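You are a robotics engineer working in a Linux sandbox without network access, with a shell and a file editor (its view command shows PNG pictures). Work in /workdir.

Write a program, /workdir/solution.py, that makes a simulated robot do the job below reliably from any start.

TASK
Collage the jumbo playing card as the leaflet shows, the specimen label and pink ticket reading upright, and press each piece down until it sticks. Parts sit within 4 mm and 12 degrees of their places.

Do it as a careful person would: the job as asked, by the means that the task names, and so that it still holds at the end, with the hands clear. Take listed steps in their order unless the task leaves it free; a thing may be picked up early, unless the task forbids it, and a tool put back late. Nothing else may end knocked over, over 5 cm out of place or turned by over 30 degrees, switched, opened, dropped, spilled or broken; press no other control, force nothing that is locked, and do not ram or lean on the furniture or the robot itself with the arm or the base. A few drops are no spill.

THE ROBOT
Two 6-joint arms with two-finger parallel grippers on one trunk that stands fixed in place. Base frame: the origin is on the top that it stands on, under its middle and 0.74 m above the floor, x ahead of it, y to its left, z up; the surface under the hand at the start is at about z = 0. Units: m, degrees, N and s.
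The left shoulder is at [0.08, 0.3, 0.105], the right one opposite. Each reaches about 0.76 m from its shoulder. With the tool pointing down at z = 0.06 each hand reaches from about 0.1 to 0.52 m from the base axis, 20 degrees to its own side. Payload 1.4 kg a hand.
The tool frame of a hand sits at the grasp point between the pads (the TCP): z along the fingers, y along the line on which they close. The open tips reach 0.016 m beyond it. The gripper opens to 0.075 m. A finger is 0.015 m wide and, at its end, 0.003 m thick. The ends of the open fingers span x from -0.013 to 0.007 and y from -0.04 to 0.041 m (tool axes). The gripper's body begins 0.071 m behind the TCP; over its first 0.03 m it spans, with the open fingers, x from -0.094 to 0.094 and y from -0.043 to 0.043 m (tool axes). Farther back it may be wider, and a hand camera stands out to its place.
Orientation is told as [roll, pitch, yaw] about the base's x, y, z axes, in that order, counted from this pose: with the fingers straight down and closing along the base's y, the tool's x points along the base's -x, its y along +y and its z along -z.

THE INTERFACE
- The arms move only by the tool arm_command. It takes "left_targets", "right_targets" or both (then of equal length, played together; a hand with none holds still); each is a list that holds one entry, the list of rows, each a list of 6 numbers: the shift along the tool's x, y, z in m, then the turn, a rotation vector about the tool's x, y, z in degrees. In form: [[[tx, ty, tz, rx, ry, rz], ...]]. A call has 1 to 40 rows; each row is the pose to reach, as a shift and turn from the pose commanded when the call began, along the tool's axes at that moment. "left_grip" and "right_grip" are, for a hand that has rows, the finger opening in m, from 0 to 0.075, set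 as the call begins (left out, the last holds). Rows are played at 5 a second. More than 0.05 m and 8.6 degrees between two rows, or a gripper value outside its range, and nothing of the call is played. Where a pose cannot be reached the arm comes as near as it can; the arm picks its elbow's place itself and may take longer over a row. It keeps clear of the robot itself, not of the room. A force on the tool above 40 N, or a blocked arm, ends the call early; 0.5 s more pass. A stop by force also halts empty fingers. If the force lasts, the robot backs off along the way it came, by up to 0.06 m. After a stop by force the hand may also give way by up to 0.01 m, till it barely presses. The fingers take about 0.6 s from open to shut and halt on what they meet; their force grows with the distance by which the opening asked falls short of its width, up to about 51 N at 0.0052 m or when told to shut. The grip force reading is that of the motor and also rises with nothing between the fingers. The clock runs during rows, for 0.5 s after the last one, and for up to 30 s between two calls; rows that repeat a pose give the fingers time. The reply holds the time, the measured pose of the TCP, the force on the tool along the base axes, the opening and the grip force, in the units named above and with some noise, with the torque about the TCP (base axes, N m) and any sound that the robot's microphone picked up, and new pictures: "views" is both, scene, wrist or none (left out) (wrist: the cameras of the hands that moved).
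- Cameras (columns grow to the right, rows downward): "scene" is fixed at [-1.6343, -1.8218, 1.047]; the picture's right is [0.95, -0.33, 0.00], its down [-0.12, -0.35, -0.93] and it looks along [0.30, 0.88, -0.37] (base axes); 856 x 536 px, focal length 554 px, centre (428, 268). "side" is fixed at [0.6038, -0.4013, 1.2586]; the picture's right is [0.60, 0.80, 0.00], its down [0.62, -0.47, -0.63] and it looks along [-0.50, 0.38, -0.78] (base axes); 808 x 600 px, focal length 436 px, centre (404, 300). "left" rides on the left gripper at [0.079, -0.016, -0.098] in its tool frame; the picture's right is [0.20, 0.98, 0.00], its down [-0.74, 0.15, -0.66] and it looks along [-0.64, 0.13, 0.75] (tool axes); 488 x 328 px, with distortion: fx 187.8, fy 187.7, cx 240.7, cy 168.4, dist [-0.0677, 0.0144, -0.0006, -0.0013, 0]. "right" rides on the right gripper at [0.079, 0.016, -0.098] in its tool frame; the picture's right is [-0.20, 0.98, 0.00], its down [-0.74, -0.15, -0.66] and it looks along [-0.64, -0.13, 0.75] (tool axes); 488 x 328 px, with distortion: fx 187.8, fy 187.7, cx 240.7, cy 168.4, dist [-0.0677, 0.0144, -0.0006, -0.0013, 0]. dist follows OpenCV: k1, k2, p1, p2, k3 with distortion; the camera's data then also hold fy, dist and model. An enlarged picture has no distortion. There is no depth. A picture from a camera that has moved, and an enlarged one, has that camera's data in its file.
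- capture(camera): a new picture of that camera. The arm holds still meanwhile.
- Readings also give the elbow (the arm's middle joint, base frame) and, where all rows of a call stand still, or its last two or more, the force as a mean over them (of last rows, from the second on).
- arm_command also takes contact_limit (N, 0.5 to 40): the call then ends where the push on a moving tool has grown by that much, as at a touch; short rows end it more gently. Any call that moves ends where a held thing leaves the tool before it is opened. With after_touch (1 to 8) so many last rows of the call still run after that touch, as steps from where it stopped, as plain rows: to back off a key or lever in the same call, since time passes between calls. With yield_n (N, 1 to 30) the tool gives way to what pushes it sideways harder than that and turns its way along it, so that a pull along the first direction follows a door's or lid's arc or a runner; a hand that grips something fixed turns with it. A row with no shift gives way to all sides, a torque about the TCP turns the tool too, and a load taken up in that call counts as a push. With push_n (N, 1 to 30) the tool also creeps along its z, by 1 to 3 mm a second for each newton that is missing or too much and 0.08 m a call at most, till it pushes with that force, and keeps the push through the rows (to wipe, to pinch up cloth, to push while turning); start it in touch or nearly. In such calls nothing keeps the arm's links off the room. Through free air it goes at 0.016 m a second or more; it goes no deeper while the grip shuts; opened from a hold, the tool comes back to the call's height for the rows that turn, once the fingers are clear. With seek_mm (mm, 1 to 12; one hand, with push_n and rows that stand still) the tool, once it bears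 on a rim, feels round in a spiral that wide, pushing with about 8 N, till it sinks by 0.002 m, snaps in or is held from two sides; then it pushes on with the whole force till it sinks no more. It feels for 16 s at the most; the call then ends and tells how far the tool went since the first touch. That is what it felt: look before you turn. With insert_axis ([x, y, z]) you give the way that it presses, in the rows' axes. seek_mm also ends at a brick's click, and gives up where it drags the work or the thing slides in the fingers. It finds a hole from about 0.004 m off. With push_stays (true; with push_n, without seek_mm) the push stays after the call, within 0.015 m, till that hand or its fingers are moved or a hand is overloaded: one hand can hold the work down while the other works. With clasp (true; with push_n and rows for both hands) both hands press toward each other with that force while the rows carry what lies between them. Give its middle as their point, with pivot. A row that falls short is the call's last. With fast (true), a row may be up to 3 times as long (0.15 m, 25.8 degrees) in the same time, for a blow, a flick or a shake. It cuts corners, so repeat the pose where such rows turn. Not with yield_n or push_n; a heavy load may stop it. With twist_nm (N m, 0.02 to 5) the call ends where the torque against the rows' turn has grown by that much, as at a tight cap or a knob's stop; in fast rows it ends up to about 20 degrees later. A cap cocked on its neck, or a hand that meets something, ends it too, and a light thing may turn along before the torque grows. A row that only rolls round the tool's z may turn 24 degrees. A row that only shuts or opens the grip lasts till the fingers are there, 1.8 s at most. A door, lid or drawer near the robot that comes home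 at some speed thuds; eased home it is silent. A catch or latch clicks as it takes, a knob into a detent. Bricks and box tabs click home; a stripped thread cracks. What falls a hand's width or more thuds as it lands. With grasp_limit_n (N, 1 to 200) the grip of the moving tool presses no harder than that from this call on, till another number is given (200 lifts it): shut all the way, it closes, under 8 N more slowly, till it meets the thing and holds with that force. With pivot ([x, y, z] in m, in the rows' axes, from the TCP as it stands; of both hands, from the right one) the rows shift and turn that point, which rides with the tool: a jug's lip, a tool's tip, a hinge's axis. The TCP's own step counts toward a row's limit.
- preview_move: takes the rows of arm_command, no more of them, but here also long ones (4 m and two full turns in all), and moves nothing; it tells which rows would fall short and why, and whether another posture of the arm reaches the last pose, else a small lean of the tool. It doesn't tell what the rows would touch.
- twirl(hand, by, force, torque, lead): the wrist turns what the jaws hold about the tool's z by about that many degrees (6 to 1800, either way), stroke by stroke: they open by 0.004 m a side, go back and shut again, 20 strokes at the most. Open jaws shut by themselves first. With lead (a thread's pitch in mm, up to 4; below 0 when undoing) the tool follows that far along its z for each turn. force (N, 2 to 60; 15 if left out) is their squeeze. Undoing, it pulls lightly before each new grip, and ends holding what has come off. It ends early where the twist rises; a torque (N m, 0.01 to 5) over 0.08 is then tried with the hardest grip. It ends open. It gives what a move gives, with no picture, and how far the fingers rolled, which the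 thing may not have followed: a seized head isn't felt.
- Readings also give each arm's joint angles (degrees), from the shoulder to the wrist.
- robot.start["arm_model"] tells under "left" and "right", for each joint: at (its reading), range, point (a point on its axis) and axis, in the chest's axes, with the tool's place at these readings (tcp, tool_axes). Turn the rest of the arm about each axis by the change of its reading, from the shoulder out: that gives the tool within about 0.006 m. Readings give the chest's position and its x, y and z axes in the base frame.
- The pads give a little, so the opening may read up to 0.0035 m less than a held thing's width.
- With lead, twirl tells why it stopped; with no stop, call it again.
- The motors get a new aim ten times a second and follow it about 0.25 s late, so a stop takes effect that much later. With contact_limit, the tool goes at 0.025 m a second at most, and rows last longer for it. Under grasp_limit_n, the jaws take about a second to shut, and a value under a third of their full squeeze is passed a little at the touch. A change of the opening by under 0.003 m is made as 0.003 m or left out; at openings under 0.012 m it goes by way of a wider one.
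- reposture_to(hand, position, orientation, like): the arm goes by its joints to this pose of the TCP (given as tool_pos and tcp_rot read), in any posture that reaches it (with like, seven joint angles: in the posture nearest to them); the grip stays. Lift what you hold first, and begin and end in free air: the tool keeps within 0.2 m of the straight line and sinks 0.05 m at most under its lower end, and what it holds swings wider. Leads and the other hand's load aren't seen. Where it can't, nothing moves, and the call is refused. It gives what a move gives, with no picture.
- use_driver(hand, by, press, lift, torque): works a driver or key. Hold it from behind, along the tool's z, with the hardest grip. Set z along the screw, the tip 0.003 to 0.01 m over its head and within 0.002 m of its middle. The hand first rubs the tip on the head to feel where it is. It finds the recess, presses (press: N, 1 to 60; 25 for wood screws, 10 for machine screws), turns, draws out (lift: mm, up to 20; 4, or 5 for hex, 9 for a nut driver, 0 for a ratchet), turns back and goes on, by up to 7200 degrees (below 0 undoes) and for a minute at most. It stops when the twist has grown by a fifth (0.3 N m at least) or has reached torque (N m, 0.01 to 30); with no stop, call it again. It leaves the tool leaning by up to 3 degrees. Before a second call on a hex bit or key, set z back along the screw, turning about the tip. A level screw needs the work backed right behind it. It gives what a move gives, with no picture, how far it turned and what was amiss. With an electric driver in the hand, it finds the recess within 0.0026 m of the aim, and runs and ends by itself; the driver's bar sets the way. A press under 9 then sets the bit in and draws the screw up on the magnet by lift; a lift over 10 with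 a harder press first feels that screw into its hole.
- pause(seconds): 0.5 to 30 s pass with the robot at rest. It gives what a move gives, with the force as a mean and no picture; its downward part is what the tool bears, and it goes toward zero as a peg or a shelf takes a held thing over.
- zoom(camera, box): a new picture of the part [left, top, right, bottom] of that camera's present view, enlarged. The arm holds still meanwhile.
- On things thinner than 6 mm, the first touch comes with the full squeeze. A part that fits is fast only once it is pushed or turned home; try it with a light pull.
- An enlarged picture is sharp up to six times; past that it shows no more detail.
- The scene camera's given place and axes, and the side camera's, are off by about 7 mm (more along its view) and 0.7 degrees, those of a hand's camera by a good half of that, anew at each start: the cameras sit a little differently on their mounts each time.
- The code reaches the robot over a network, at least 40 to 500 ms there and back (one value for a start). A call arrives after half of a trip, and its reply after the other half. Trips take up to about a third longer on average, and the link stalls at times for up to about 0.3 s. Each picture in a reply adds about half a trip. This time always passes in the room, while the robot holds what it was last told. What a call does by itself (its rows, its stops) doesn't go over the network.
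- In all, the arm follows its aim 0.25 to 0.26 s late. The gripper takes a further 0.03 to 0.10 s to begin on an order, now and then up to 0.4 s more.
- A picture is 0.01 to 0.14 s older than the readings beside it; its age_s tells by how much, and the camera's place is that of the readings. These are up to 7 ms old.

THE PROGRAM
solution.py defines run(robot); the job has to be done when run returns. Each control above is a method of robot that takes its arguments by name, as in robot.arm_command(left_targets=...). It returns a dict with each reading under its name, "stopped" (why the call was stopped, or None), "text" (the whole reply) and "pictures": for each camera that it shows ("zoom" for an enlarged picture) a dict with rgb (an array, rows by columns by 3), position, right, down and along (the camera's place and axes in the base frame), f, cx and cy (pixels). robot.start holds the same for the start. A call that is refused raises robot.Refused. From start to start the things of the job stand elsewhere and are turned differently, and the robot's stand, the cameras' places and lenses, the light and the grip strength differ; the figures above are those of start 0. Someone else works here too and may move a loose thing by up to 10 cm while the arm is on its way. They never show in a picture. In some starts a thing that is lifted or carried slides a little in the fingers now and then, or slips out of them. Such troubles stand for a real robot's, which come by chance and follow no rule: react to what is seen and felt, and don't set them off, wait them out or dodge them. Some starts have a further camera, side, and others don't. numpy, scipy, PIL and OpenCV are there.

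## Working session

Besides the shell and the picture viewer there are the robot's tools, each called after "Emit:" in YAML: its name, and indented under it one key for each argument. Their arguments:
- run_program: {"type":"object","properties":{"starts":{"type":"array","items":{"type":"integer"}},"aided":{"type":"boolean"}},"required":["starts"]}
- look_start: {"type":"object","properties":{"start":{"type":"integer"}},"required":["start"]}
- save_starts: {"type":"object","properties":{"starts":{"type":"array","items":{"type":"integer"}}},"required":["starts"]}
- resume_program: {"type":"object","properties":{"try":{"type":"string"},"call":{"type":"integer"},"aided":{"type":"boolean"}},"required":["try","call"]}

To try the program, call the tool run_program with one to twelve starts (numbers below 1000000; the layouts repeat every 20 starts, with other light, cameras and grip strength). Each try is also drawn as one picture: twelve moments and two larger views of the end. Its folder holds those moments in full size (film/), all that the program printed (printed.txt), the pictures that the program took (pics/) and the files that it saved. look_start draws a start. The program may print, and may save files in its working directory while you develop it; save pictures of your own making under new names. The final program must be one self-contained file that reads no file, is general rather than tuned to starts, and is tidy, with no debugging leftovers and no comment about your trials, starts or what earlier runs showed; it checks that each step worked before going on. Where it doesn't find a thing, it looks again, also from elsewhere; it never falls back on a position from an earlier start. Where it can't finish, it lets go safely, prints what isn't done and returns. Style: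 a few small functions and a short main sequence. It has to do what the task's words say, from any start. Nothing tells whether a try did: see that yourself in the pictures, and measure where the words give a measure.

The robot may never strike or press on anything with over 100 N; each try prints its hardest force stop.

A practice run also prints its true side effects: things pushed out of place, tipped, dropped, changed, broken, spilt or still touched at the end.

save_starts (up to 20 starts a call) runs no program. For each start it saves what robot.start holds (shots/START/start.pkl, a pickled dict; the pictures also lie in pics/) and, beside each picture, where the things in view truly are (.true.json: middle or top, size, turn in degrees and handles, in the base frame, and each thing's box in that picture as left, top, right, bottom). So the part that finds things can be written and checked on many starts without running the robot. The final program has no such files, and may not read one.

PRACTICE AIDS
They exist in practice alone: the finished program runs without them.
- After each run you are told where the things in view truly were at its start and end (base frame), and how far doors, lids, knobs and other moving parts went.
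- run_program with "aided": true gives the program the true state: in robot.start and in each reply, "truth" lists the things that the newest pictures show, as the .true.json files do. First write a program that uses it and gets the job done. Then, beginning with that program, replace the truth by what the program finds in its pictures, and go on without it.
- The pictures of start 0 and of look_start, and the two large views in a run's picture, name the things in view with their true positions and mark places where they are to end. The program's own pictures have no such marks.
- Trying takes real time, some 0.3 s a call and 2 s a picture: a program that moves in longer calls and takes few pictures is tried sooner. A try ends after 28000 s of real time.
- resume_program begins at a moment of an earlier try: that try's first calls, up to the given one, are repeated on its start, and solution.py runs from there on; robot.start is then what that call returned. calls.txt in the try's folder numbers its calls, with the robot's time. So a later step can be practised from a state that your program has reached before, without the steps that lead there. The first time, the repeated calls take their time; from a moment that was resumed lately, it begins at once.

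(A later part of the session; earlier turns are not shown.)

```bash
cd /workdir/src; ls -la . ../dev; cat mk.sh; wc -l *.py; cat e_job.py
```

```text
.:
total 140
drwxr-xr-x 2 agent agent  4096 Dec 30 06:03 .
drwxr-xr-x 8 agent agent  4096 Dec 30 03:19 ..
-rw-r--r-- 1 agent agent  1378 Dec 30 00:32 a_geom.py
-rw-r--r-- 1 agent agent 10215 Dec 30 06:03 b_arm.py
-rw-r--r-- 1 agent agent  4751 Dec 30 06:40 c_kit.py
-rw-r--r-- 1 agent agent 14817 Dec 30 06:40 d_vis.py
-rw-r--r-- 1 agent agent 22553 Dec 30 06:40 e_job.py
-rw-r--r-- 1 agent agent   288 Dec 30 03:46 mk.sh
-rw-r--r-- 1 agent agent   759 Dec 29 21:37 x_log.py
-rw-r--r-- 1 agent agent   788 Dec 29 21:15 x_t1.py
-rw-r--r-- 1 agent agent  1826 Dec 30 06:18 x_t10.py
-rw-r--r-- 1 agent agent   672 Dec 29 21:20 x_t2.py
-rw-r--r-- 1 agent agent   469 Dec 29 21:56 x_t3.py
-rw-r--r-- 1 agent agent  1896 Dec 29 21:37 x_t4.py
-rw-r--r-- 1 agent agent  2335 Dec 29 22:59 x_t5.py
-rw-r--r-- 1 agent agent    18 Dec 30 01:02 x_t6.py
-rw-r--r-- 1 agent agent   858 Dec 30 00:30 x_t7.py
-rw-r--r-- 1 agent agent   682 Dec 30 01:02 x_t8.py
-rw-r--r-- 1 agent agent   965 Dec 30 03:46 x_t9.py
-rw-r--r-- 1 agent agent 19957 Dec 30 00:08 z_atlas.py

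../dev:
total 372628
drwxr-xr-x 4 agent agent     4096 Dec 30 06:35 .
drwxr-xr-x 8 agent agent     4096 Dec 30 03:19 ..
-rw-r--r-- 1 agent agent    71096 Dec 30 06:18 S.py
-rw-r--r-- 1 agent agent      651 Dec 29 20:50 b1.py
-rw-r--r-- 1 agent agent     1683 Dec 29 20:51 b2.py
-rw-r--r-- 1 agent agent     4361 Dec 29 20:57 b3.py
-rw-r--r-- 1 agent agent     4344 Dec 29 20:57 b4.py
-rw-r--r-- 1 agent agent      978 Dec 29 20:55 b5.py
-rw-r--r-- 1 agent agent     4009 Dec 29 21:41 ba1.py
-rw-r--r-- 1 agent agent     1194 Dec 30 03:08 bite.py
-rw-r--r-- 1 agent agent     1638 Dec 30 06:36 bk.py
-rw-r--r-- 1 agent agent     1207 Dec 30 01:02 chk.py
-rw-r--r-- 1 agent agent      797 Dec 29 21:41 ds.py
-rw-r--r-- 1 agent agent     1282 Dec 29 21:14 e1.py
-rw-r--r-- 1 agent agent      244 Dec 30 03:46 ed.py
-rw-r--r-- 1 agent agent    23135 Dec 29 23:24 err.pkl
-rw-r--r-- 1 agent agent     2641 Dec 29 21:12 f1.py
-rw-r--r-- 1 agent agent 15339619 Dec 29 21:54 fing.pkl
-rw-r--r-- 1 agent agent   579020 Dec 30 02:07 fr.pkl
-rw-r--r-- 1 agent agent      942 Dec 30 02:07 fr.py
-rw-r--r-- 1 agent agent     1001 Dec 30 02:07 fr2.py
-rw-r--r-- 1 agent agent      976 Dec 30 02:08 fr3.py
-rw-r--r-- 1 agent agent      981 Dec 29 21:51 gain.pkl
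-rw-r--r-- 1 agent agent 16822422 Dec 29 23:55 id00.pkl
-rw-r--r-- 1 agent agent  4324720 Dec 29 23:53 id03.pkl
-rw-r--r-- 1 agent agent 14899865 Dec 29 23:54 id12.pkl
-rw-r--r-- 1 agent agent     1296 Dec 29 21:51 k1.py
-rw-r--r-- 1 agent agent     2747 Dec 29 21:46 k2.py
-rw-r--r-- 1 agent agent      985 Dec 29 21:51 k3.py
-rw-r--r-- 1 agent agent      527 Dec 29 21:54 k4.py
-rw-r--r-- 1 agent agent      344 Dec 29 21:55 k5.py
-rw-r--r-- 1 agent agent     1640 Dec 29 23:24 k6.py
-rw-r--r-- 1 agent agent     1641 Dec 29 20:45 kin.py
-rw-r--r-- 1 agent agent     2021 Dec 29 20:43 lib0.py
-rw-r--r-- 1 agent agent     4695 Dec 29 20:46 lib1.py
-rw-r--r-- 1 agent agent      620 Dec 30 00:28 ll.py
-rw-r--r-- 1 agent agent      984 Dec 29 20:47 logs.py
-rw-r--r-- 1 agent agent      819 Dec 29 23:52 m1.py
-rw-r--r-- 1 agent agent     1198 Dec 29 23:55 m2.py
-rw-r--r-- 1 agent agent      795 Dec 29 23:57 m3.py
-rw-r--r-- 1 agent agent      615 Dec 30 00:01 m4.py
-rw-r--r-- 1 agent agent      646 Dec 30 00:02 m5.py
-rw-r--r-- 1 agent agent      827 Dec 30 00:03 m6.py
-rw-r--r-- 1 agent agent      825 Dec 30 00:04 m7.py
-rw-r--r-- 1 agent agent      808 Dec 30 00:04 m8.py
-rw-r--r-- 1 agent agent      878 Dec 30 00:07 m9.py
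-rw-r--r-- 1 agent agent     2171 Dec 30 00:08 mkatlas.py
-rw-r--r-- 1 agent agent      756 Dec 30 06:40 mt.py
-rw-r--r-- 1 agent agent      582 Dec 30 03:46 names.py
-rw-r--r-- 1 agent agent      918 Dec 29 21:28 o1.py
-rw-r--r-- 1 agent agent      802 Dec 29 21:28 o2.py
-rw-r--r-- 1 agent agent      905 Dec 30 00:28 p1.py
-rw-r--r-- 1 agent agent      960 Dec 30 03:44 p2.py
-rw-r--r-- 1 agent agent     1396 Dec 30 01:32 prs.py
-rw-r--r-- 1 agent agent     1707 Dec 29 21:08 r1.py
-rw-r--r-- 1 agent agent      893 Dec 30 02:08 rel.py
-rw-r--r-- 1 agent agent     1217 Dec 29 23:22 replay.py
-rw-r--r-- 1 agent agent     1192 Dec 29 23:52 replay2.py
-rw-r--r-- 1 agent agent      476 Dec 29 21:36 show.py
-rw-r--r-- 1 agent agent      555 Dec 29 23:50 showc.py
-rw-r--r-- 1 agent agent    66859 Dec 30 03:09 sol_027.py
-rw-r--r-- 1 agent agent      583 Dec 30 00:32 spots.py
drwxr-xr-x 2 agent agent     4096 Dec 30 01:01 src_024
drwxr-xr-x 2 agent agent     4096 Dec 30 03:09 src_027
-rw-r--r-- 1 agent agent    16619 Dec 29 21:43 st.pkl
-rw-r--r-- 1 agent agent      135 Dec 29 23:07 sum.sh
-rw-r--r-- 1 agent agent      714 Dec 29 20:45 t1.py
-rw-r--r-- 1 agent agent      601 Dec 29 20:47 t2.py
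-rw-r--r-- 1 agent agent      943 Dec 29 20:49 t3.py
-rw-r--r-- 1 agent agent      846 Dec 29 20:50 t4.py
-rw-r--r-- 1 agent agent      266 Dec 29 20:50 t5.py
-rw-r--r-- 1 agent agent      882 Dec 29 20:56 t6.py
-rw-r--r-- 1 agent agent      736 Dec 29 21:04 t7.py
-rw-r--r-- 1 agent agent     1316 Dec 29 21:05 t8.py
-rw-r--r-- 1 agent agent      824 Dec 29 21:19 t9.py
-rw-r--r-- 1 agent agent 11315378 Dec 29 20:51 tp0.pkl
-rw-r--r-- 1 agent agent 11315378 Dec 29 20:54 tp1.pkl
-rw-r--r-- 1 agent agent 11315378 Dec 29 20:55 tp2.pkl
-rw-r--r-- 1 agent agent 11315378 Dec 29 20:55 tp3.pkl
-rw-r--r-- 1 agent agent 11315378 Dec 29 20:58 tp4.pkl
-rw-r--r-- 1 agent agent 11315378 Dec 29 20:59 tp5.pkl
-rw-r--r-- 1 agent agent 11315378 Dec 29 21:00 tp6.pkl
-rw-r--r-- 1 agent agent 11315378 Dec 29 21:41 tp7.pkl
-rw-r--r-- 1 agent agent 11315378 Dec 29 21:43 tp8.pkl
-rw-r--r-- 1 agent agent      204 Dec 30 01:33 tr.sh
-rw-r--r-- 1 agent agent 56691819 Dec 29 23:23 trk0.pkl
-rw-r--r-- 1 agent agent 83139373 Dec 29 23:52 trk00.pkl
-rw-r--r-- 1 agent agent 64388179 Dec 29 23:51 trk12.pkl
-rw-r--r-- 1 agent agent      864 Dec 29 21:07 v1.py
-rw-r--r-- 1 agent agent      447 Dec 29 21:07 v2.py
-rw-r--r-- 1 agent agent     2166 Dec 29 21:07 v3.py
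-rw-r--r-- 1 agent agent      463 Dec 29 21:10 v4.py
-rw-r--r-- 1 agent agent     3322 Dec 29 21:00 views.pkl
-rw-r--r-- 1 agent agent     3787 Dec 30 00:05 vis.py
-rw-r--r-- 1 agent agent 23008636 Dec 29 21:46 wide.pkl
-rw-r--r-- 1 agent agent      749 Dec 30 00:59 zi.py
cd /workdir/src; cat a_geom.py c_kit.py d_vis.py b_arm.py e_job.py z_atlas.py > ../dev/S.py; cat a_geom.py c_kit.py d_vis.py b_arm.py e_job.py x_log.py "$@" z_atlas.py > ../solution.py; python -c "import ast;ast.parse(open('../solution.py').read())"
python ../dev/names.py ../solution.py
   64 a_geom.py
  200 b_arm.py
   86 c_kit.py
  278 d_vis.py
  464 e_job.py
   18 x_log.py
   15 x_t1.py
   34 x_t10.py
   11 x_t2.py
   12 x_t3.py
   21 x_t4.py
   30 x_t5.py
    1 x_t6.py
   16 x_t7.py
   11 x_t8.py
   17 x_t9.py
  188 z_atlas.py
 1466 total


BOARD = -2 * MM
# Each part comes on a stand that is this share of its length and width.
STAND = 0.6
TRAVEL = 30 * MM
CLEARANCE = 5 * MM
TOUCHING = 1.5 * MM
PLAY = 9 * MM
PRESS = 10
STRETCHED = 0.435
TRIES = 9
AHEAD = (0.34, 0)
# Where a hand looks from (x ahead, y toward its own side), counted from where the card is thought to lie.
CARD_LOOKOUTS = [(0, 0.05), (-0.07, 0.05), (0.06, 0.05), (0, 0.18), (-0.09, 0.18), (0, -0.04), (-0.09, -0.08)]
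PART_LOOKOUTS = [(-0.05, 0.19), (0.06, 0.19), (0.06, 0.07), (-0.05, 0.07), (-0.12, 0.13), (-0.12, 0.27), (-0.03, 0.31),
                 (0.07, 0.29)]
# The ground behind the board in the card's frame, where the leaflet shows pictures of the parts.
LEAFLET = CORNERS * (0.3, 0.15, 0) + (0, 0.31, 0)
WAITING = (0.3, 0.44)
# Where a hand holds out a part to the other, and where in the card's frame a part is set down for another grip.
MEETINGS = {side: pose((0.29, way * 0.05, 0.2), (-way * 90 * DEG, 0, 0)) @ flat(yaw=(-way * 90 - 45) * DEG)
            for side, way in (("left", 1), ("right", -1))}
SPARE = (0, -0.108, 8 * MM)


def station(arm, spot, origin=(0, 0)):
    return flat(origin[0] + spot[0], origin[1] + spot[1] * (1 if arm.side == "left" else -1), 0.09)


def alone(part):
    return [(part, np.eye(4))]


def surround(part, T, margin):
    """Corners of a box round the part."""
    return apply(T, CORNERS * [*part.size / 2 + margin, 0])


def travel(arm, goal, opening=None):
    """Up to the travelling height, across, and down to the goal."""
    here = arm.hand()
    if norm(offset(here, goal)[:2]) > 10 * MM:
        if here[2, 3] < TRAVEL - 5 * MM:
            arm.go(raised(here, TRAVEL - here[2, 3]), pace=8 * MM)
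        if goal[2, 3] < TRAVEL - 5 * MM:
            arm.go(raised(goal, TRAVEL - goal[2, 3]), opening)
    arm.go(goal, opening)


def clasp(arm, width):
    """Shuts the fingers on something of that width."""
    arm.grip(0)
    print("   grip", arm.opening() * 1e3, width * 1e3, arm.reply[arm.side + "_gripper_force"])  #DEV
    if not width - 4.5 * MM < arm.opening() < width + 2.5 * MM:
        raise Trouble("the grip missed")


def release(arm):
    """Opens the fingers a little and lifts them straight off."""
    arm.taken_at = None
    arm.grip(arm.opening() + PLAY)
    arm.go(raised(arm.hand(), 14 * MM), pace=4 * MM)


def set_down(arm, part, T, held):
    """Lets go of the held part when it is at T in the card's frame."""
    goal = arm.card @ T @ inv(held)
    travel(arm, raised(goal, 8 * MM))
    arm.settle(goal, 2 * MM, 3 * MM)
    part.lose(T)
    release(arm)


def rest(arm):
    goal = station(arm, WAITING)
    if norm(offset(arm.hand(), goal)[:3]) > 0.03:
        travel(arm, goal, WIDE)


class Collage:
    """The job's state. A part's pose is kept in the card's frame, and each arm has its own idea of the card's."""

    def __init__(self, robot):
        self.arms = [Arm(robot, "left"), Arm(robot, "right")]
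        self.card, *self.parts = unpack_kit()
        self.stuck, self.card_lost = [(self.card, np.eye(4))], False

    def use(self, arm):
        for other in self.arms:
            if other is not arm:
                rest(other)
        return arm

    def nearest(self, point):
        return min(self.arms, key=lambda arm: arm.stretch(point))

    def spot(self, arm, view, members, plane, reach, rim=PRINT_RIM, tries=1):
        """Looks for a group all over a view and makes sure with a close one. Gives its pose or None."""
        part, hiders, view = members[0][0], view.hiders, copy.copy(view)
        scale = min(0.8 / MM, 12 / part.radius) if reach > 0.1 else min(1.8 / MM, 24 / part.radius)
        turns = all_turns(part, scale)[:1 if part.alike > 2 and rim > 0 else None]
        for _ in range(tries):
            score, guess = search(view, plane, members, reach, turns, scale, rim, whiteness if part.blank else tints)[0]
            if score < (0.38 if tries == 1 else 0.2):
                break
            close = arm.look(surround(part, guess, 12 * MM))
            close.hiders = hiders
            likeness, T = (trace if part.blank else identify)(close, guess, members, 10 * MM)
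            print("  spot", part.name, "back" * part.blank, "%.2f %.2f" % (score, likeness), T[:3, 3] * 1e3, round(yaw_of(T) / DEG, 1), round(tilt_of(T) / DEG, 1))  #DEV
            if likeness > FOUND and abs(T[2, 3]) < 0.035:
                return T
            view.hiders = view.hiders + [apply(guess, part.solid * 0.7)]
        return None

    def find_card(self, arm, origin):
        self.use(arm)
        for spot in CARD_LOOKOUTS:
            travel(arm, station(arm, spot, origin))
            if arm.mount is arm.given_mount and not arm.find_mount():
                continue
            view = arm.look()
            card = self.spot(arm, view, self.stuck, view.middle(0), 0.17)
            if card is not None:
                arm.level(card)
                print("card", arm.side, arm.card[:3, 3] * 1e3, yaw_of(arm.card) / DEG, "error", turn_of(arm.error) / DEG)  #DEV
                return
        raise Trouble("the playing card is not to be seen")

    def survey(self):
        """Finds the card with both hands. The loose parts then have to be looked for anew."""
        self.card_lost, origin = False, AHEAD
        for arm in self.arms:
            self.find_card(arm, origin)
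            origin = arm.card[:2, 3]
            arm.leaflet = apply(arm.card, LEAFLET) if arm.leaflet is None else arm.leaflet
        for part in self.parts[len(self.stuck) - 1:]:
            part.pose = None

    def seek(self, arm, view, part, plane, reach, tries):
        """Looks for a part in a view. One that has been moved may also lie on the collage, or face down."""
        ways = [(part, PRINT_RIM), (part, INSIDE), (part.back(), PRINT_RIM)]
        for side, rim in ways[:1 if part.last is None else None]:
            T = self.spot(arm, view, alone(side), plane, reach, rim, tries)
            if T is not None:
                part.pose = inv(arm.card) @ (T if side is part else T @ OVER)
                view.hiders.append(apply(T, side.solid * 1.3))
                return

    def scan(self, arm, spot):
        """Looks from a lookout for all parts whose places are not known."""
        self.use(arm)
        travel(arm, station(arm, spot, arm.card[:2, 3]), WIDE)
        view = arm.look()
        view.hiders += [apply(arm.card @ part.pose, part.solid * 1.3) for part in self.parts if part.pose is not None]
        view.hiders += [apply(arm.card, self.card.solid), arm.leaflet]
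        for part in self.parts:
            if part.pose is None:
                self.seek(arm, view, part, view.middle(8 * MM), 0.17, 1)

    def scan_near(self, part, point):
        """Looks closely round a point of the card's frame, on the board and on the collage alike."""
        arm = self.use(self.nearest(point))
        plane = flat(*apply(arm.card, point)[:2], 6 * MM)
        travel(arm, flat(0.03, 0, 0.04) @ plane, WIDE)
        view = arm.look(apply(plane, CORNERS * (0.06 + part.radius)))
        likeness, card = track(view, arm.card, self.stuck, 20 * MM)
        view.hiders += self.twins(card if likeness > GOOD else arm.card, part)
        self.seek(arm, view, part, plane, 0.06, 3)

    def twins(self, card, part):
        return [apply(card @ at, other.solid) for other, at in self.stuck if other.name == part.name]

    def find(self, part):
        """Looks in one place after another until the part is found: first where it was last."""
        for point in [] if part.last is None else [part.last, np.zeros(3)]:
            if part.pose is None:
                self.scan_near(part, point)
        for spot, arm in itertools.product(PART_LOOKOUTS, self.arms):
            if part.pose is None:
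                self.scan(arm, spot)
        if part.pose is None:
            part.last = part.place[:3, 3]
            raise Trouble("it is not to be seen")

    def plan(self, part, places):
        """Chooses the first of these places that a hand can bring the part to. Gives the arm, the hand's pose over
        the part as if it lay level, the opening that the part fills, and that place.

        Best is an upright hand, a level line between the fingers, room for their tips, and a grip not yet tried."""
        options = []
        for arm, (angle, aside, cost), flip in itertools.product(self.arms, part.lines(), (0, 180)):
            line, width = part.hold((angle + flip - 90) * DEG, aside * MM)
            cost += (30 * arm.stretch(part.pose[:3, 3]) + 300 * max(0, arm.stretch(part.place[:3, 3]) - STRETCHED)
                     + 2 * abs(yaw_of(arm.card @ places[0] @ line)) + abs((part.pose @ line)[2, 1]) / DEG
                     + 5 * max(0, self.overlap(laid_flat(part.pose) @ line, width)) / MM
                     + 8 * part.tried.count((arm, angle, flip)))
            options += [(cost + abs(lean), (arm, angle, flip), line @ pose(turn=(0, lean * DEG, 0)), width)
                        for lean in range(-18, 19, 6)]
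        options.sort(key=lambda option: option[0])
        for place, needed, (_, grip, hold, width) in itertools.product(places, (7 * DEG, 2.5 * DEG), options):
            arm, taken = grip[0], laid_flat(part.pose) @ hold
            ends = [arm.card @ taken, arm.card @ place @ inv(part.pose) @ taken]
            if all(arm.room(raised(end, up)) > needed for end in ends for up in (12 * MM, 0)):
                part.tried.append(grip)
                return arm, hold, width, place
        raise Trouble("out of reach")

    def follow(self, arm, view, part, guess, reach, enough):
        """The pose of a part that should be near the guess. Unless it is alike enough there, any turn is tried."""
        view = copy.copy(view)
        view.hiders = view.hiders + (self.twins(arm.card, part) if arm.taken_at is None else [])
        likeness, T = track(view, guess, alone(part), reach)
        if likeness < enough:
            other = identify(view, guess, alone(part), reach)
            print("   again %.2f %.2f" % (likeness, other[0]), end="")  #DEV
            likeness, T = other if other[0] > likeness + 0.02 else (likeness, T)
        print("   like %.2f" % likeness, end="")  #DEV
        if likeness < GOOD:
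            part.lose(inv(arm.card) @ guess)
            raise Trouble("it is not where it should be")
        return T

    def see_loose(self, arm, part, reach):
        guess = arm.card @ part.pose
        if tilt_of(guess) < 8 * DEG:
            guess = laid_flat(guess)
        view = arm.look(surround(part, guess, reach))
        T = self.follow(arm, view, part, guess, reach, SURE)
        print("   loose", T[:3, 3] * 1e3, "%.1f" % (yaw_of(T) / DEG), "tilt %.1f" % (tilt_of(T) / DEG), "moved", offset(guess, T)[:3] * 1e3)  #DEV
        part.pose = inv(arm.card) @ (laid_flat(T) if tilt_of(T) < 3 * DEG else T)
        if part.last is None:
            part.stand = raised(part.pose, -THICK)

    def pick(self, arm, part, hold, width):
        """Takes the part by its edges. Gives its pose in the hand."""
        def grasp():
            goal = laid_flat(part.pose) @ hold
            return arm.card @ raised(goal, np.clip(self.overlap(goal, width) + 0.4 * MM, 0, BITE - 1.5 * MM))

        self.see_loose(arm, part, 25 * MM)
        arm.settle(raised(grasp(), 8 * MM), 2 * MM, opening=width + PLAY)
        for _ in range(4):
            self.see_loose(arm, part, 6 * MM)
            print("   pick gap", offset(arm.hand(), grasp())[:3] * 1e3)  #DEV
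            if arm.is_at(grasp(), 1.2 * MM):
                break
            arm.settle(grasp(), 0.9 * MM)
        clasp(arm, width)
        arm.taken_at = arm.q
        held = inv(arm.hand()) @ arm.card @ part.pose
        held[1, 3] = inv(hold)[1, 3]
        return held

    def see_both(self, arm, part, guess):
        """Looks at the collage and at a part on or above its place. Gives the part's pose."""
        around = [surround(part, T, max(12 * MM, 30 * MM - part.size.min() / 2)) for T in (guess, arm.card @ part.place)]
        view = arm.look(np.vstack(around))
        T = self.follow(arm, view, part, guess, 8 * MM, FOUND)
        view.hiders.append(apply(T, part.solid))
        likeness, card = track(view, arm.card, self.stuck, 15 * MM)
        print("   both %.2f" % likeness, end=" ")  #DEV
        self.card_lost = likeness < GOOD or card[2, 3] > 12 * MM
        if self.card_lost:
            part.sticks |= likeness > GOOD
            raise Trouble("the card is not where it lay" if likeness < GOOD else "the card comes up with it")
        old = arm.card  #DEV
        fix = arm.level(card)
        print("card moved", offset(old, arm.card)[[0, 1, 5]] * [1e3, 1e3, 57.3], "fix", offset(view.hand, fix @ view.hand)[2:5] * [1e3, 57.3, 57.3], end=" ")  #DEV
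        return fix @ T

    def overlap(self, hand, opening):
        """How deep the fingertips of a hand posed in the card's frame would be in what lies below them."""
        tips = apply(hand, np.array([(x * MM, side * (opening / 2 + y * MM), 0)
                                     for x in (-6, 0, 6) for y in (1, 4, 7) for side in (1, -1)]))
        tops = [(part.outline[:, :2], at) for part, at in self.stuck]
        tops += [(CORNERS[:, :2] * part.size * STAND / 2, part.stand) for part in self.parts
                 if part.last is not None and part.stand is not None]
        under = [at[2, 3] for outline, at in tops for tip in apply(inv(at), tips)
                 if cv2.pointPolygonTest(outline.astype(np.float32), tip[:2], True) > -2 * MM]
        return max([BOARD, *under]) - tips[:, 2].min()

    def lay(self, arm, part, held):
        """Carries the held part to its place and lets go of it just above."""
        travel(arm, raised(arm.card @ part.place @ inv(held), 20 * MM))
        for step in range(8):
            T = self.see_both(arm, part, arm.hand() @ held)
            held = inv(arm.hand()) @ T
            lift = max(CLEARANCE, self.overlap(part.place @ inv(held), arm.opening()) + 2.5 * MM)
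            goal = raised(arm.card @ part.place @ inv(held), lift)
            print("held", held[:3, 3] * 1e3, turn_of(held) / DEG, "lift %.1f" % (lift * 1e3), "gap", offset(arm.hand(), goal)[:3] * 1e3)  #DEV
            if arm.is_at(goal, 1.1 * MM, lift - TOUCHING):
                break
            if step == 0:
                arm.settle(raised(goal, 4 * MM), 2 * MM)
            else:
                arm.settle(goal, 0.8 * MM, lift - TOUCHING)
        part.lose(inv(arm.card) @ arm.hand())
        release(arm)

    def check(self, arm, part):
        """Makes sure, with the hand above it, that the part lies in its place."""
        arm.grip(WIDE)
        T = self.see_both(arm, part, arm.card @ part.place)
        part.pose = inv(arm.card) @ T
        gap = offset(part.place, part.pose)  #DEV
        print("\n   CHECK", part.name, gap[:3] * 1e3, gap[3:] / DEG)  #DEV
        if not part.in_place(1 if part.sticks else 0.7):
            raise Trouble("it lies askew")

    def press(self, arm, part):
        """Presses the part's middle with the shut fingers, with their lower edge if they lean."""
        top = arm.hand()
        edge = np.array([np.clip(-top[2, 0] / (5 * DEG), -1, 1) * 6 * MM, 0, 0])
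        top[:3, 3] += [*(arm.card @ part.pose)[:2, 3], part.place[2, 3]] - apply(top, edge)
        arm.grip(0, 30)
        if arm.opening() > 4 * MM:
            raise Trouble("the fingers do not shut")
        arm.go(raised(top, 10 * MM), pace=6 * MM)
        arm.settle(raised(top, 2.5 * MM), 1.2 * MM, 2 * MM)
        part.sticks = True
        for depth in (26 * MM, 34 * MM, 42 * MM):
            force = arm.bear_down(depth)
            print("   press %2.0f" % (depth * 1e3), np.array(arm.reply[arm.side + "_wrist_force"]), offset(top, arm.hand())[:3] * 1e3)  #DEV
            if force > PRESS:
                break
        gap = offset(top, arm.hand())
        arm.go(raised(arm.hand(), 3 * MM), pace=2 * MM)
        arm.go(raised(arm.hand(), 14 * MM), pace=4 * MM)
        if force < PRESS or norm(gap[:3]) > 7 * MM:
            raise Trouble("the press did not bear on it")

    def pick_back(self, arm, back, hold, width):
        """Takes a part that lies face down. No print tells its height, so the fingertips go down till they bear."""
        T = arm.card @ back.pose
        for height, reach in ((22 * MM, 25 * MM), (14 * MM, 8 * MM)):
            travel(arm, raised(T @ hold, height), WIDE)
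            likeness, T = trace(arm.look(surround(back, T, reach)), T, alone(back), reach)
            print("   trace %.2f" % likeness, T[:3, 3] * 1e3, yaw_of(T) / DEG)  #DEV
            if likeness < GOOD:
                raise Trouble("its back is not where it should be")
        arm.settle(raised(T @ hold, 9 * MM), 1.2 * MM, opening=width + PLAY)
        arm.bear_down(16 * MM)
        print("   bears", offset(T @ hold, arm.hand())[:3] * 1e3, arm.reply[arm.side + "_wrist_force"])  #DEV
        arm.go(arm.hand())
        clasp(arm, width)
        arm.taken_at = arm.q
        return inv(raised(hold, BITE - THICK))

    def turn_over(self, part):
        """One hand picks up a part that lies face down. The other takes it from the far side and sets it down."""
        back = part.back()
        back.pose = raised(part.pose @ OVER, self.overlap(part.pose @ OVER, 0) + THICK)
        part.lose(back.pose)
        giver, hold, width, _ = self.plan(back, [back.pose])
        print(part.name, "back", giver.side, turn_of(hold) / DEG, "call", giver.robot.n)  #DEV
        held = self.pick_back(self.use(giver), back, hold, width) @ OVER
        taker = self.arms[giver is self.arms[0]]
        held = self.hand_over(giver, taker, part, held)
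        set_down(self.use(taker), part, flat(*SPARE, yaw_of(inv(taker.card) @ held)), held)

    def hand_over(self, giver, taker, part, held):
        """The taker grips the part crosswise, or a long one beside the giver. Gives the part's pose in its hand."""
        giver.go(raised(giver.hand(), 30 * MM), pace=8 * MM)
        giver.go(station(giver, (0.3, 0.16, 0.15)))
        giver.settle(MEETINGS[giver.side], 3 * MM)
        T = giver.hand() @ held
        facing = giver.hand() @ laid_flat(held @ OVER) @ OVER @ inv(held) @ DOWN
        try:
            for gap, reach in ((55 * MM, 30 * MM), (20 * MM, 15 * MM), (8 * MM, 6 * MM), (1.5 * MM, 6 * MM)):
                yaw = yaw_of(inv(T) @ facing)
                yaw = yaw if part.alike > 2 else square + round((yaw - square) / (90 * DEG)) * 90 * DEG
                hold, width = part.hold(yaw, -20 * MM * long)
                taker.settle(T @ hold @ flat(z=gap), 0.8 * MM + gap / 15, opening=width + PLAY)
                old = T  #DEV
                T = self.follow(taker, taker.look(surround(part, T, reach)), part, T, reach, SURE)
                print("   met", offset(old, T) * [1e3, 1e3, 1e3, 57, 57, 57], "in hand", (inv(taker.hand()) @ T)[:3, 3] * 1e3, "call", taker.robot.n)  #DEV
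            held = inv(taker.hand()) @ T
            clasp(taker, width)
            giver.taken_at = None
            giver.grip(WIDE)
        finally:
            if giver.taken_at is not None:
                taker.grip(WIDE)
            taker.go(taker.hand() @ flat(z=55 * MM), pace=5 * MM)
        return held

    def stick(self, part):
        """Lays a part and presses it down. Tells whether it got so far, or had first to be set down for another grip."""
        if self.card_lost or self.arms[-1].card is None:
            self.survey()
        self.find(part)
        if part.pose[2, 2] < 0:
            self.turn_over(part)
            return False
        turn = yaw_of(inv(part.pose) @ part.place)
        spares = [flat(*SPARE, yaw_of(part.pose) + share * turn) for share in (0.75, 0.5, 0.25)]
        arm, hold, width, place = self.plan(part, [part.place, *spares])
        print(part.name, arm.side, turn_of(hold) / DEG, "call", arm.robot.n, "to spare" * (place is not part.place))  #DEV
        travel(self.use(arm), raised(arm.card @ laid_flat(part.pose) @ hold, 22 * MM), WIDE)
        if place is not part.place:
            set_down(arm, part, place, self.pick(arm, part, hold, width))
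            return False
        if not part.in_place(2 if part.sticks else 0.7):
            self.lay(arm, part, self.pick(arm, part, hold, width))
        if arm.stretch(part.place[:3, 3]) > STRETCHED:
            arm = self.use(self.nearest(part.place[:3, 3]))
            travel(arm, raised(flat(*(arm.card @ part.place)[:3, 3]), 18 * MM), WIDE)
        self.check(arm, part)
        self.press(arm, part)
        self.check(arm, part)
        self.stuck.append((part, part.pose))
        return True

    def let_go(self, part):
        """Frees the hands. A part that is still held goes back to where it was taken."""
        for arm in self.arms:
            if arm.taken_at is not None and arm.opening() < 6 * MM:
                part.lose(inv(arm.card) @ arm.hand())
                arm.taken_at = None
            if arm.adrift:
                arm.regain()
            if arm.taken_at is not None:
                back = arm.forward(arm.taken_at, arm.error)[0]
                part.lose(inv(arm.card) @ back)
                travel(self.use(arm), raised(back, 9 * MM))
                arm.settle(raised(back, 2.5 * MM), 1 * MM, 2 * MM)
            if arm.opening() < WIDE - 5 * MM:
                release(arm)

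    def add(self, part):
        """Sticks one part into its place, starting afresh when a step fails. Tells whether it got there."""
        for _ in range(TRIES):
            try:
                self.let_go(part)
                if self.stick(part):
                    return True
            except Trouble as trouble:
                print(f"{part.name}: {trouble}")
                print("TROUBLE", part.name, trouble, "call", self.arms[0].robot.n)  #DEV
        with contextlib.suppress(Trouble):
            self.let_go(part)
        return False

    def withdraw(self):
        for arm in self.arms * 2:
            with contextlib.suppress(Trouble):
                if arm.adrift:
                    arm.regain()
                rest(arm)


def run(robot):
    robot = Log(robot)  #DEV
    collage = Collage(robot)
    hook(collage)  #DEV
    for part in collage.parts:
        robot.tag = part.name  #DEV
        if not collage.add(part):
            break
    collage.withdraw()
    left = [part.name for part in collage.parts[len(collage.stuck) - 1:]]
    print("Not done: " + ", ".join(left) if left else "All pieces are in their places and pressed down.")
```

```bash
cd /workdir/src; cat a_geom.py c_kit.py b_arm.py
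```

```text
import base64
import contextlib
import copy
import itertools

import cv2
import numpy as np
from numpy.linalg import inv, norm
from scipy.optimize import least_squares
from scipy.spatial.transform import Rotation

MM = 0.001
DEG = np.pi / 180
CORNERS = np.array([(1, 1, 0), (-1, 1, 0), (-1, -1, 0), (1, -1, 0)])


class Trouble(Exception):
    """A step did not work."""


def pose(shift=(0, 0, 0), turn=(0, 0, 0)):
    """A 4 x 4 pose from a shift and a rotation vector."""
    T = np.eye(4)
    T[:3, :3] = cv2.Rodrigues(np.array(turn, float))[0]
    T[:3, 3] = shift
    return T


def flat(x=0.0, y=0.0, z=0.0, yaw=0.0):
    return pose((x, y, z), (0, 0, yaw))


def turn_of(T):
    return Rotation.from_matrix(T[:3, :3]).as_rotvec()


def yaw_of(T):
    return np.arctan2(T[1, 0] - T[0, 1], T[0, 0] + T[1, 1])


def tilt_of(T):
    return np.arccos(np.clip(T[2, 2], -1, 1))


def apply(T, points):
    return points @ T[:3, :3].T + T[:3, 3]


def raised(T, height):
    return flat(z=height) @ T


def laid_flat(T):
    return flat(*T[:3, 3], yaw_of(T))


def offset(T, goal):
    """The shift and the turn, in base axes, that take T to the goal."""
    return np.r_[goal[:3, 3] - T[:3, 3], turn_of(goal @ inv(T))]


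def turned(T, turn, about):
    """T turned by a rotation vector in base axes about a point."""
    return pose(about) @ pose(turn=turn) @ pose(-about) @ T


THICK = 4 * MM
BITE = 5 * MM
PRINT_RIM = 2 * MM
OVER = pose((0, 0, -THICK), (0, np.pi, 0))
ANY_WAY = range(0, 180, 18)
BIRD = [(-15.2, -13), (-9.2, -0.6), (-8, 3.5), (-5.1, 6.7), (1.7, 9), (3.1, 13.2), (5.9, 15.7), (9.4, 16.1),
        (13.4, 14.1), (15.4, 10), (15, 6.3), (13, 3.5), (13.4, -1), (12.2, -5.9), (8.2, -10), (2.9, -11.6),
        (-4.1, -11), (-12.4, -15.7)]

# The kit in the leaflet's order, in mm and degrees: name, shape, size, places on the card (right, up, turn),
# layer, the lines along which the fingers may close on it, and in how many turns the leaflet draws it alike.
KIT = [
    ("playing card", "box", (85, 124), [(0, 0, 0)], 0, [], 1),
    ("sky panel", "box", (56, 84), [(8, 13, 0)], 1, [0], 1),
    ("lace border", "box", (80, 12), [(0, -54, 0)], 1, [90], 2),
    ("script strip", "box", (15, 69), [(-31.5, 5.5, 0)], 1, [0], 1),
    ("pink ticket", "box", (26, 13), [(13.5, -39, 0)], 1, [0, 90], 1),
    ("specimen label", "box", (34, 13), [(-21, -39, 0)], 1, [0, 90], 1),
    ("leaf", "almond", (25, 12), [(-6, -22.1, -8), (22, -22.1, 8)], 2, [90], 2),
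    ("cornflower", "round", (33, 33), [(8, 1.6, 0)], 2, ANY_WAY, 20),
    ("finch", "bird", (31, 32), [(8.3, 37, 0)], 2, [46], 1),
    ("wing", "almond", (20, 12), [(9, 35.5, 40)], 3, [90], 2),
    ("number label", "box", (38, 12), [(-31.6, 17.1, 90)], 2, [90], 2),
    ("white flower", "round", (23, 23), [(8, 1.6, 0)], 3, ANY_WAY, 14),
    ("yellow centre", "round", (13, 13), [(8, 1.6, 0)], 4, ANY_WAY, 20),
]


class Part:
    """A flat part. Its frame lies in the middle of its top: x to the print's right, y to the print's top."""

    def __init__(self, name, shape, size, place, layer, grips, alike, art):
        self.name, self.grips, self.alike, self.art, self.blank = name, grips, alike, art, False
        self.size = np.array(size) * MM
        self.scale = art.shape[1] / (self.size[0] + 2 * PRINT_RIM)
        self.place = flat(place[0] * MM, place[1] * MM, layer * THICK, place[2] * DEG)
        around = np.linspace(0, 2 * np.pi, 40, endpoint=False)
        outline = {"box": CORNERS[:, :2] * self.size / 2,
                   "round": np.c_[np.cos(around), np.sin(around)] * self.size / 2,
                   "almond": np.c_[np.cos(around), np.sin(around) * abs(np.sin(around)) ** 0.45] * self.size / 2,
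                   "bird": np.array(BIRD) * MM}[shape]
        self.outline = np.c_[outline, np.zeros(len(outline))]
        self.solid = np.vstack([self.outline, self.outline - (0, 0, THICK)])
        self.radius, self.long = norm(outline, axis=1).max(), self.size.max() > 60 * MM
        self.pose, self.last, self.stand, self.tried, self.sticks = None, None, None, [], False

    def back(self):
        """Its white back as a part of its own, which is known by its outline alone."""
        back = copy.copy(self)
        back.outline, back.solid = self.outline * (-1, 1, 1), self.solid * (-1, 1, 1)
        back.grips, back.blank, back.art = [-angle for angle in self.grips], True, np.full_like(self.art, 150)
        pixels = back.outline[:, :2] * (1, -1) * self.scale + (np.array(self.art.shape[1::-1]) - 1) / 2
        cv2.fillPoly(back.art, [np.round(pixels * 16).astype(np.int32)], (250, 250, 250), shift=4)
        return back

    def lines(self):
        """Where it may be gripped: the line's angle, the shift along the fingers' edges in mm, and the cost of that.

        A part that has fallen may lie against something, and need a poorer grip."""
        lines = [(angle, aside, 4 * abs(aside)) for angle in self.grips for aside in (0, 3, -3)]
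        poorer = [(self.grips[0], 20, 20), (self.grips[0], -20, 20)] if self.long else [(self.grips[0] + 90, 0, 20)]
        return lines if self.last is None else lines + poorer

    def hold(self, yaw, aside=0.0):
        """The pose in the part's frame of a hand that takes it, and the opening that the part fills."""
        low, high = np.sort(apply(flat(yaw=-yaw), self.outline)[:, 1])[[0, -1]]
        return flat(yaw=yaw) @ flat(aside, (low + high) / 2, -BITE), high - low

    def in_place(self, share):
        """Whether it lies within that share of the tolerance."""
        gap = offset(self.place, self.pose) / share
        return norm(gap[:2]) < 4 * MM and norm(gap[3:]) < 12 * DEG

    def lose(self, T):
        """Forgets where the part lies, but not where it was last."""
        self.pose, self.last = None, T[:3, 3]


def unpack_kit():
    parts = []
    for (name, shape, size, places, *rest), text in zip(KIT, PRINTS.split("\n\n")):
        art = cv2.imdecode(np.frombuffer(base64.b64decode(text), np.uint8), cv2.IMREAD_COLOR)[..., ::-1]
        parts += [Part(name, shape, size, place, *rest, art.astype(np.float32)) for place in places]
    return parts


DOWN = pose(turn=(0, np.pi, 0))
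# The hand frame lies between the ends of the fingers: z up, y along the closing line.
HAND = pose((-1 * MM, 0, 16 * MM)) @ DOWN
JOINTS = [0, 1, 3, 4, 5, 6]
WIDE = 0.075
LEAST_ELBOW = 36 * DEG
CARD_HEIGHT = 12 * MM


class Arm:
    """An arm and its camera. Poses are those of the hand frame, with heights counted from the card's face."""

    def __init__(self, robot, side):
        self.robot, self.side = robot, side
        model, chest = robot.start["arm_model"][side], np.array(robot.start["chest position"])
        self.rest = np.array(model["at"])[JOINTS] * DEG
        self.low, self.high = np.array(model["range"])[JOINTS].T * DEG
        self.low[2] = max(self.low[2], LEAST_ELBOW)
        self.points = np.array(model["point"])[JOINTS] + chest
        self.axes = np.array(model["axis"])[JOINTS]
        self.axes /= norm(self.axes, axis=1, keepdims=True)
        self.home = pose(model["tcp"] + chest, turn_of(np.array(model["tool_axes"]).T)) @ HAND
        self.friction = np.array([[0.5, 1.05, 0.7, 0.6, 0.6, 0.6], [0.5, 1.3, 0.9, 0.65, 0.6, 0.6]]) * DEG
        self.error = np.eye(4)
        self.note(robot.start)
        self.aim = self.read()
        self.lens = robot.start["pictures"][side]
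        self.given_mount = self.mount = inv(self.aim) @ camera_pose(self.lens)
        self.card, self.leaflet, self.taken_at, self.adrift = None, None, None, False

    def call(self, control, **arguments):
        try:
            return getattr(self.robot, control)(**arguments)
        except self.robot.Refused as refusal:
            raise Trouble(refusal)

    def forward(self, q, error=None):
        """The hand's pose and Jacobian at these joint angles: as read, or with an error ahead of the last joint."""
        T, error = (np.eye(4), np.eye(4)) if error is None else (flat(z=-CARD_HEIGHT), error)
        axes, points = [], []
        for axis, point, angle, before in zip(self.axes, self.points, q - self.rest, [np.eye(4)] * 5 + [error]):
            T = T @ before
            axes.append(T[:3, :3] @ axis)
            points.append(apply(T, point))
            T = T @ turned(np.eye(4), axis * angle, point)
        T = T @ self.home
        return T, np.vstack([np.cross(axes, T[:3, 3] - points).T, np.transpose(axes)])

    def solve(self, goal, error=None, q=None):
        """Joint angles for a pose, and how far they keep from their limits."""
        q = self.rest if q is None else q
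        for _ in range(30):
            T, J = self.forward(q, error)
            step = np.linalg.solve(J.T @ J + 1e-5 * np.eye(6), J.T @ offset(T, goal))
            q = q + step * min(1, 0.5 / (abs(step).max() + 1e-9))
            if abs(step).max() < 1e-4:
                return q, min(*(q - self.low), *(self.high - q))
        return q, -np.pi

    def stretch(self, point):
        """How far a point of the card's frame is from the shoulder."""
        return norm((apply(self.card, point) - self.points[0])[:2])

    def room(self, goal):
        return self.solve(goal, self.error)[1]

    def reach(self, goal):
        """Joint angles for the goal, with the fingers leaning outward where the wrist needs it."""
        across = np.cross(goal[:3, 3] - self.points[0], (0, 0, 1))
        for lean in np.arange(0, 40, 2) * DEG:
            q, room = self.solve(turned(goal, across / norm(across) * lean, goal[:3, 3]), self.error)
            if room > 2 * DEG:
                return q
        raise Trouble("out of reach")

    def read(self):
        turn = Rotation.from_euler("xyz", self.reply[self.side + "_tcp_rot"], degrees=True).as_rotvec()
        return pose(self.reply[self.side + "_tool_pos"], turn) @ DOWN @ HAND

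    def note(self, reply):
        self.reply = reply
        self.q = self.solve(self.read(), q=np.array(reply[self.side + "_joint angles"])[JOINTS] * DEG)[0]

    def hand(self):
        return self.forward(self.q, self.error)[0]

    def opening(self):
        return self.reply[self.side + "_width"]

    def play(self, poses, opening=None, **options):
        rows = [np.r_[D[:3, 3], turn_of(D) / DEG] for D in HAND @ inv(self.aim) @ np.array(poses) @ inv(HAND)]
        lead_in = min(int(max(norm(rows[0][:3]) / 0.03, norm(rows[0][3:]) / 7)), 4)
        rows = [*np.linspace(0, rows[0], lead_in + 2)[1:-1], *rows]
        options[self.side + "_targets"] = [np.array(rows).tolist()]
        if opening is not None:
            options[self.side + "_grip"] = min(opening, WIDE)
        self.note(self.call("arm_command", **options))
        self.aim = poses[-1]
        if self.reply["stopped"] or "out of reach" in self.reply["text"]:
            print("CUT", self.reply["stopped"], self.reply["text"][:200])  #DEV
            self.adrift = True
            raise Trouble(self.reply["stopped"] or "out of reach")

    def regain(self):
        """After a call was cut short, the aim is not known: rises into free air and takes a new one."""
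        for _ in range(6):
            if self.hand()[2, 3] < 60 * MM:
                self.aim = self.read()
                with contextlib.suppress(Trouble):
                    self.play([raised(self.aim, height * MM) for height in range(5, 35, 5)])
        self.aim = self.forward(self.reach(raised(self.hand(), 20 * MM)))[0]
        tool = self.aim @ inv(HAND) @ inv(DOWN)
        angles = Rotation.from_rotvec(turn_of(tool)).as_euler("xyz", degrees=True)
        self.note(self.call("reposture_to", hand=self.side, position=list(tool[:3, 3]), orientation=list(angles),
                            like=self.reply[self.side + "_joint angles"]))
        self.adrift = False

    def grip(self, opening, force=10):
        self.play([self.aim] * 6, opening, grasp_limit_n=force)

    def path(self, goal, pace):
        """Joint angles on the way to the goal, and how far ahead of them each joint's friction needs the aim."""
        end = self.reach(goal)
        way = np.sign(end - self.q) * (abs(end - self.q) > 0.08 * DEG)
        count = max(2, norm(offset(self.hand(), goal)[:3]) / pace + 1, abs(end - self.q).max() / (4 * DEG) + 1)
        load = np.array([1, norm((goal[:3, 3] - self.points[0])[:2]) / 0.35, 1, 1, 1, 1])
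        return np.linspace(self.q, end, min(int(count), 34) + 1)[1:], way * load * np.where(way > 0, *self.friction), way

    def go(self, goal, opening=None, pace=20 * MM):
        """Moves through free air and learns the joints' friction from how far they fall short."""
        path, ahead, way = self.path(goal, pace)
        aims = [*path + ahead, path[-1] + ahead, path[-1] + (self.friction[0] - self.friction[1]) / 2]
        self.play([self.forward(q)[0] for q in aims], opening)
        if norm(offset(self.hand(), goal)[:3]) > 22 * MM:
            self.adrift = True
            raise Trouble("the arm is held back")
        short = np.clip((path[-1] - self.q) * way, -0.4 * DEG, 0.4 * DEG)
        self.friction = np.clip(self.friction + 0.3 * short * [way > 0, way < 0], 0, 2 * DEG)

    def bear_down(self, depth):
        """Aims that far below the hand and holds still. Gives the force with which it is held up."""
        path, ahead, _ = self.path(raised(self.hand(), -depth), 4 * MM)
        self.play([self.forward(q + ahead)[0] for q in [*path] + [path[-1]] * 8])
        return self.reply[self.side + "_wrist_force"][2]

    def is_at(self, goal, slack, clearance=None):
        """Whether the hand is at the goal. With a clearance it may be lower, and must stay once that is used up."""
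        gap = offset(self.hand(), goal)
        if clearance and gap[2] > 0:
            if gap[2] > clearance:
                return True
            gap[2] = 0
        return norm(gap[:2]) < slack and abs(gap[2]) < 1.2 * slack and norm(gap[3:]) < 2.5 * DEG

    def settle(self, goal, slack, clearance=None, opening=None):
        """Nears the goal in small steps. If something keeps the hand from it, that is not taken for friction."""
        friction = self.friction
        for _ in range(8):
            self.go(goal, opening, pace=6 * MM)
            if self.is_at(goal, slack, clearance):
                return
        self.friction = friction

    def look(self, points=None):
        """A view that holds these points, or else all that the camera sees."""
        size = np.array(self.lens["rgb"].shape[1::-1])
        middle, half = size / 2, size / 2
        if points is not None:
            rays = apply(inv(self.hand() @ self.mount), points)
            rays = np.clip(rays[:, :2] / rays[:, 2:], -1.5, 1.5)
            spread = np.sum(rays ** 2, axis=1, keepdims=True)
            rays *= 1 + self.lens["dist"][0] * spread + self.lens["dist"][1] * spread ** 2
            pixels = rays * self.lens["f"] + (self.lens["cx"], self.lens["cy"])
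            half = half * np.clip((np.ptp(pixels, axis=0) / size).max(), 1 / 6, 1)
            middle = np.clip((pixels.min(0) + pixels.max(0)) / 2, half, size - half)
        picture = self.call("zoom", camera=self.side, box=[*middle - half, *middle + half])["pictures"]["zoom"]
        self.q = self.solve(camera_pose(picture) @ inv(self.given_mount), q=self.q)[0]
        hand = self.hand()
        return View(picture, hand, self.mount, [apply(hand, solid) for solid in finger_solids(self.opening())])

    def find_mount(self):
        """Fits the camera's true place on the hand to the outline of the open fingers."""
        solids = finger_solids(self.opening())
        view = self.look(apply(self.hand(), np.vstack(solids[::2]) * 1.15))
        mount, share = fit_outline(view, solids, self.given_mount)
        print("mount", self.side, offset(self.given_mount, mount)[:3] * 1e3, round(share, 2))  #DEV
        if share > 0.7:
            self.mount = mount
        return share > 0.7

    def level(self, card):
        """Corrects the hand's pose so that the card as seen lies level at height 0. Gives that correction."""
        fix = turned(np.eye(4), np.cross(card[:3, 2], (0, 0, 1)), self.hand()[:3, 3])
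        fix = raised(fix, -(fix @ card)[2, 3])
        wrist = self.forward(np.r_[self.q[:5], self.rest[5]], np.eye(4))[0] @ inv(self.home)
        self.error = inv(wrist) @ fix @ wrist @ self.error
        self.card = fix @ card
        return fix
```

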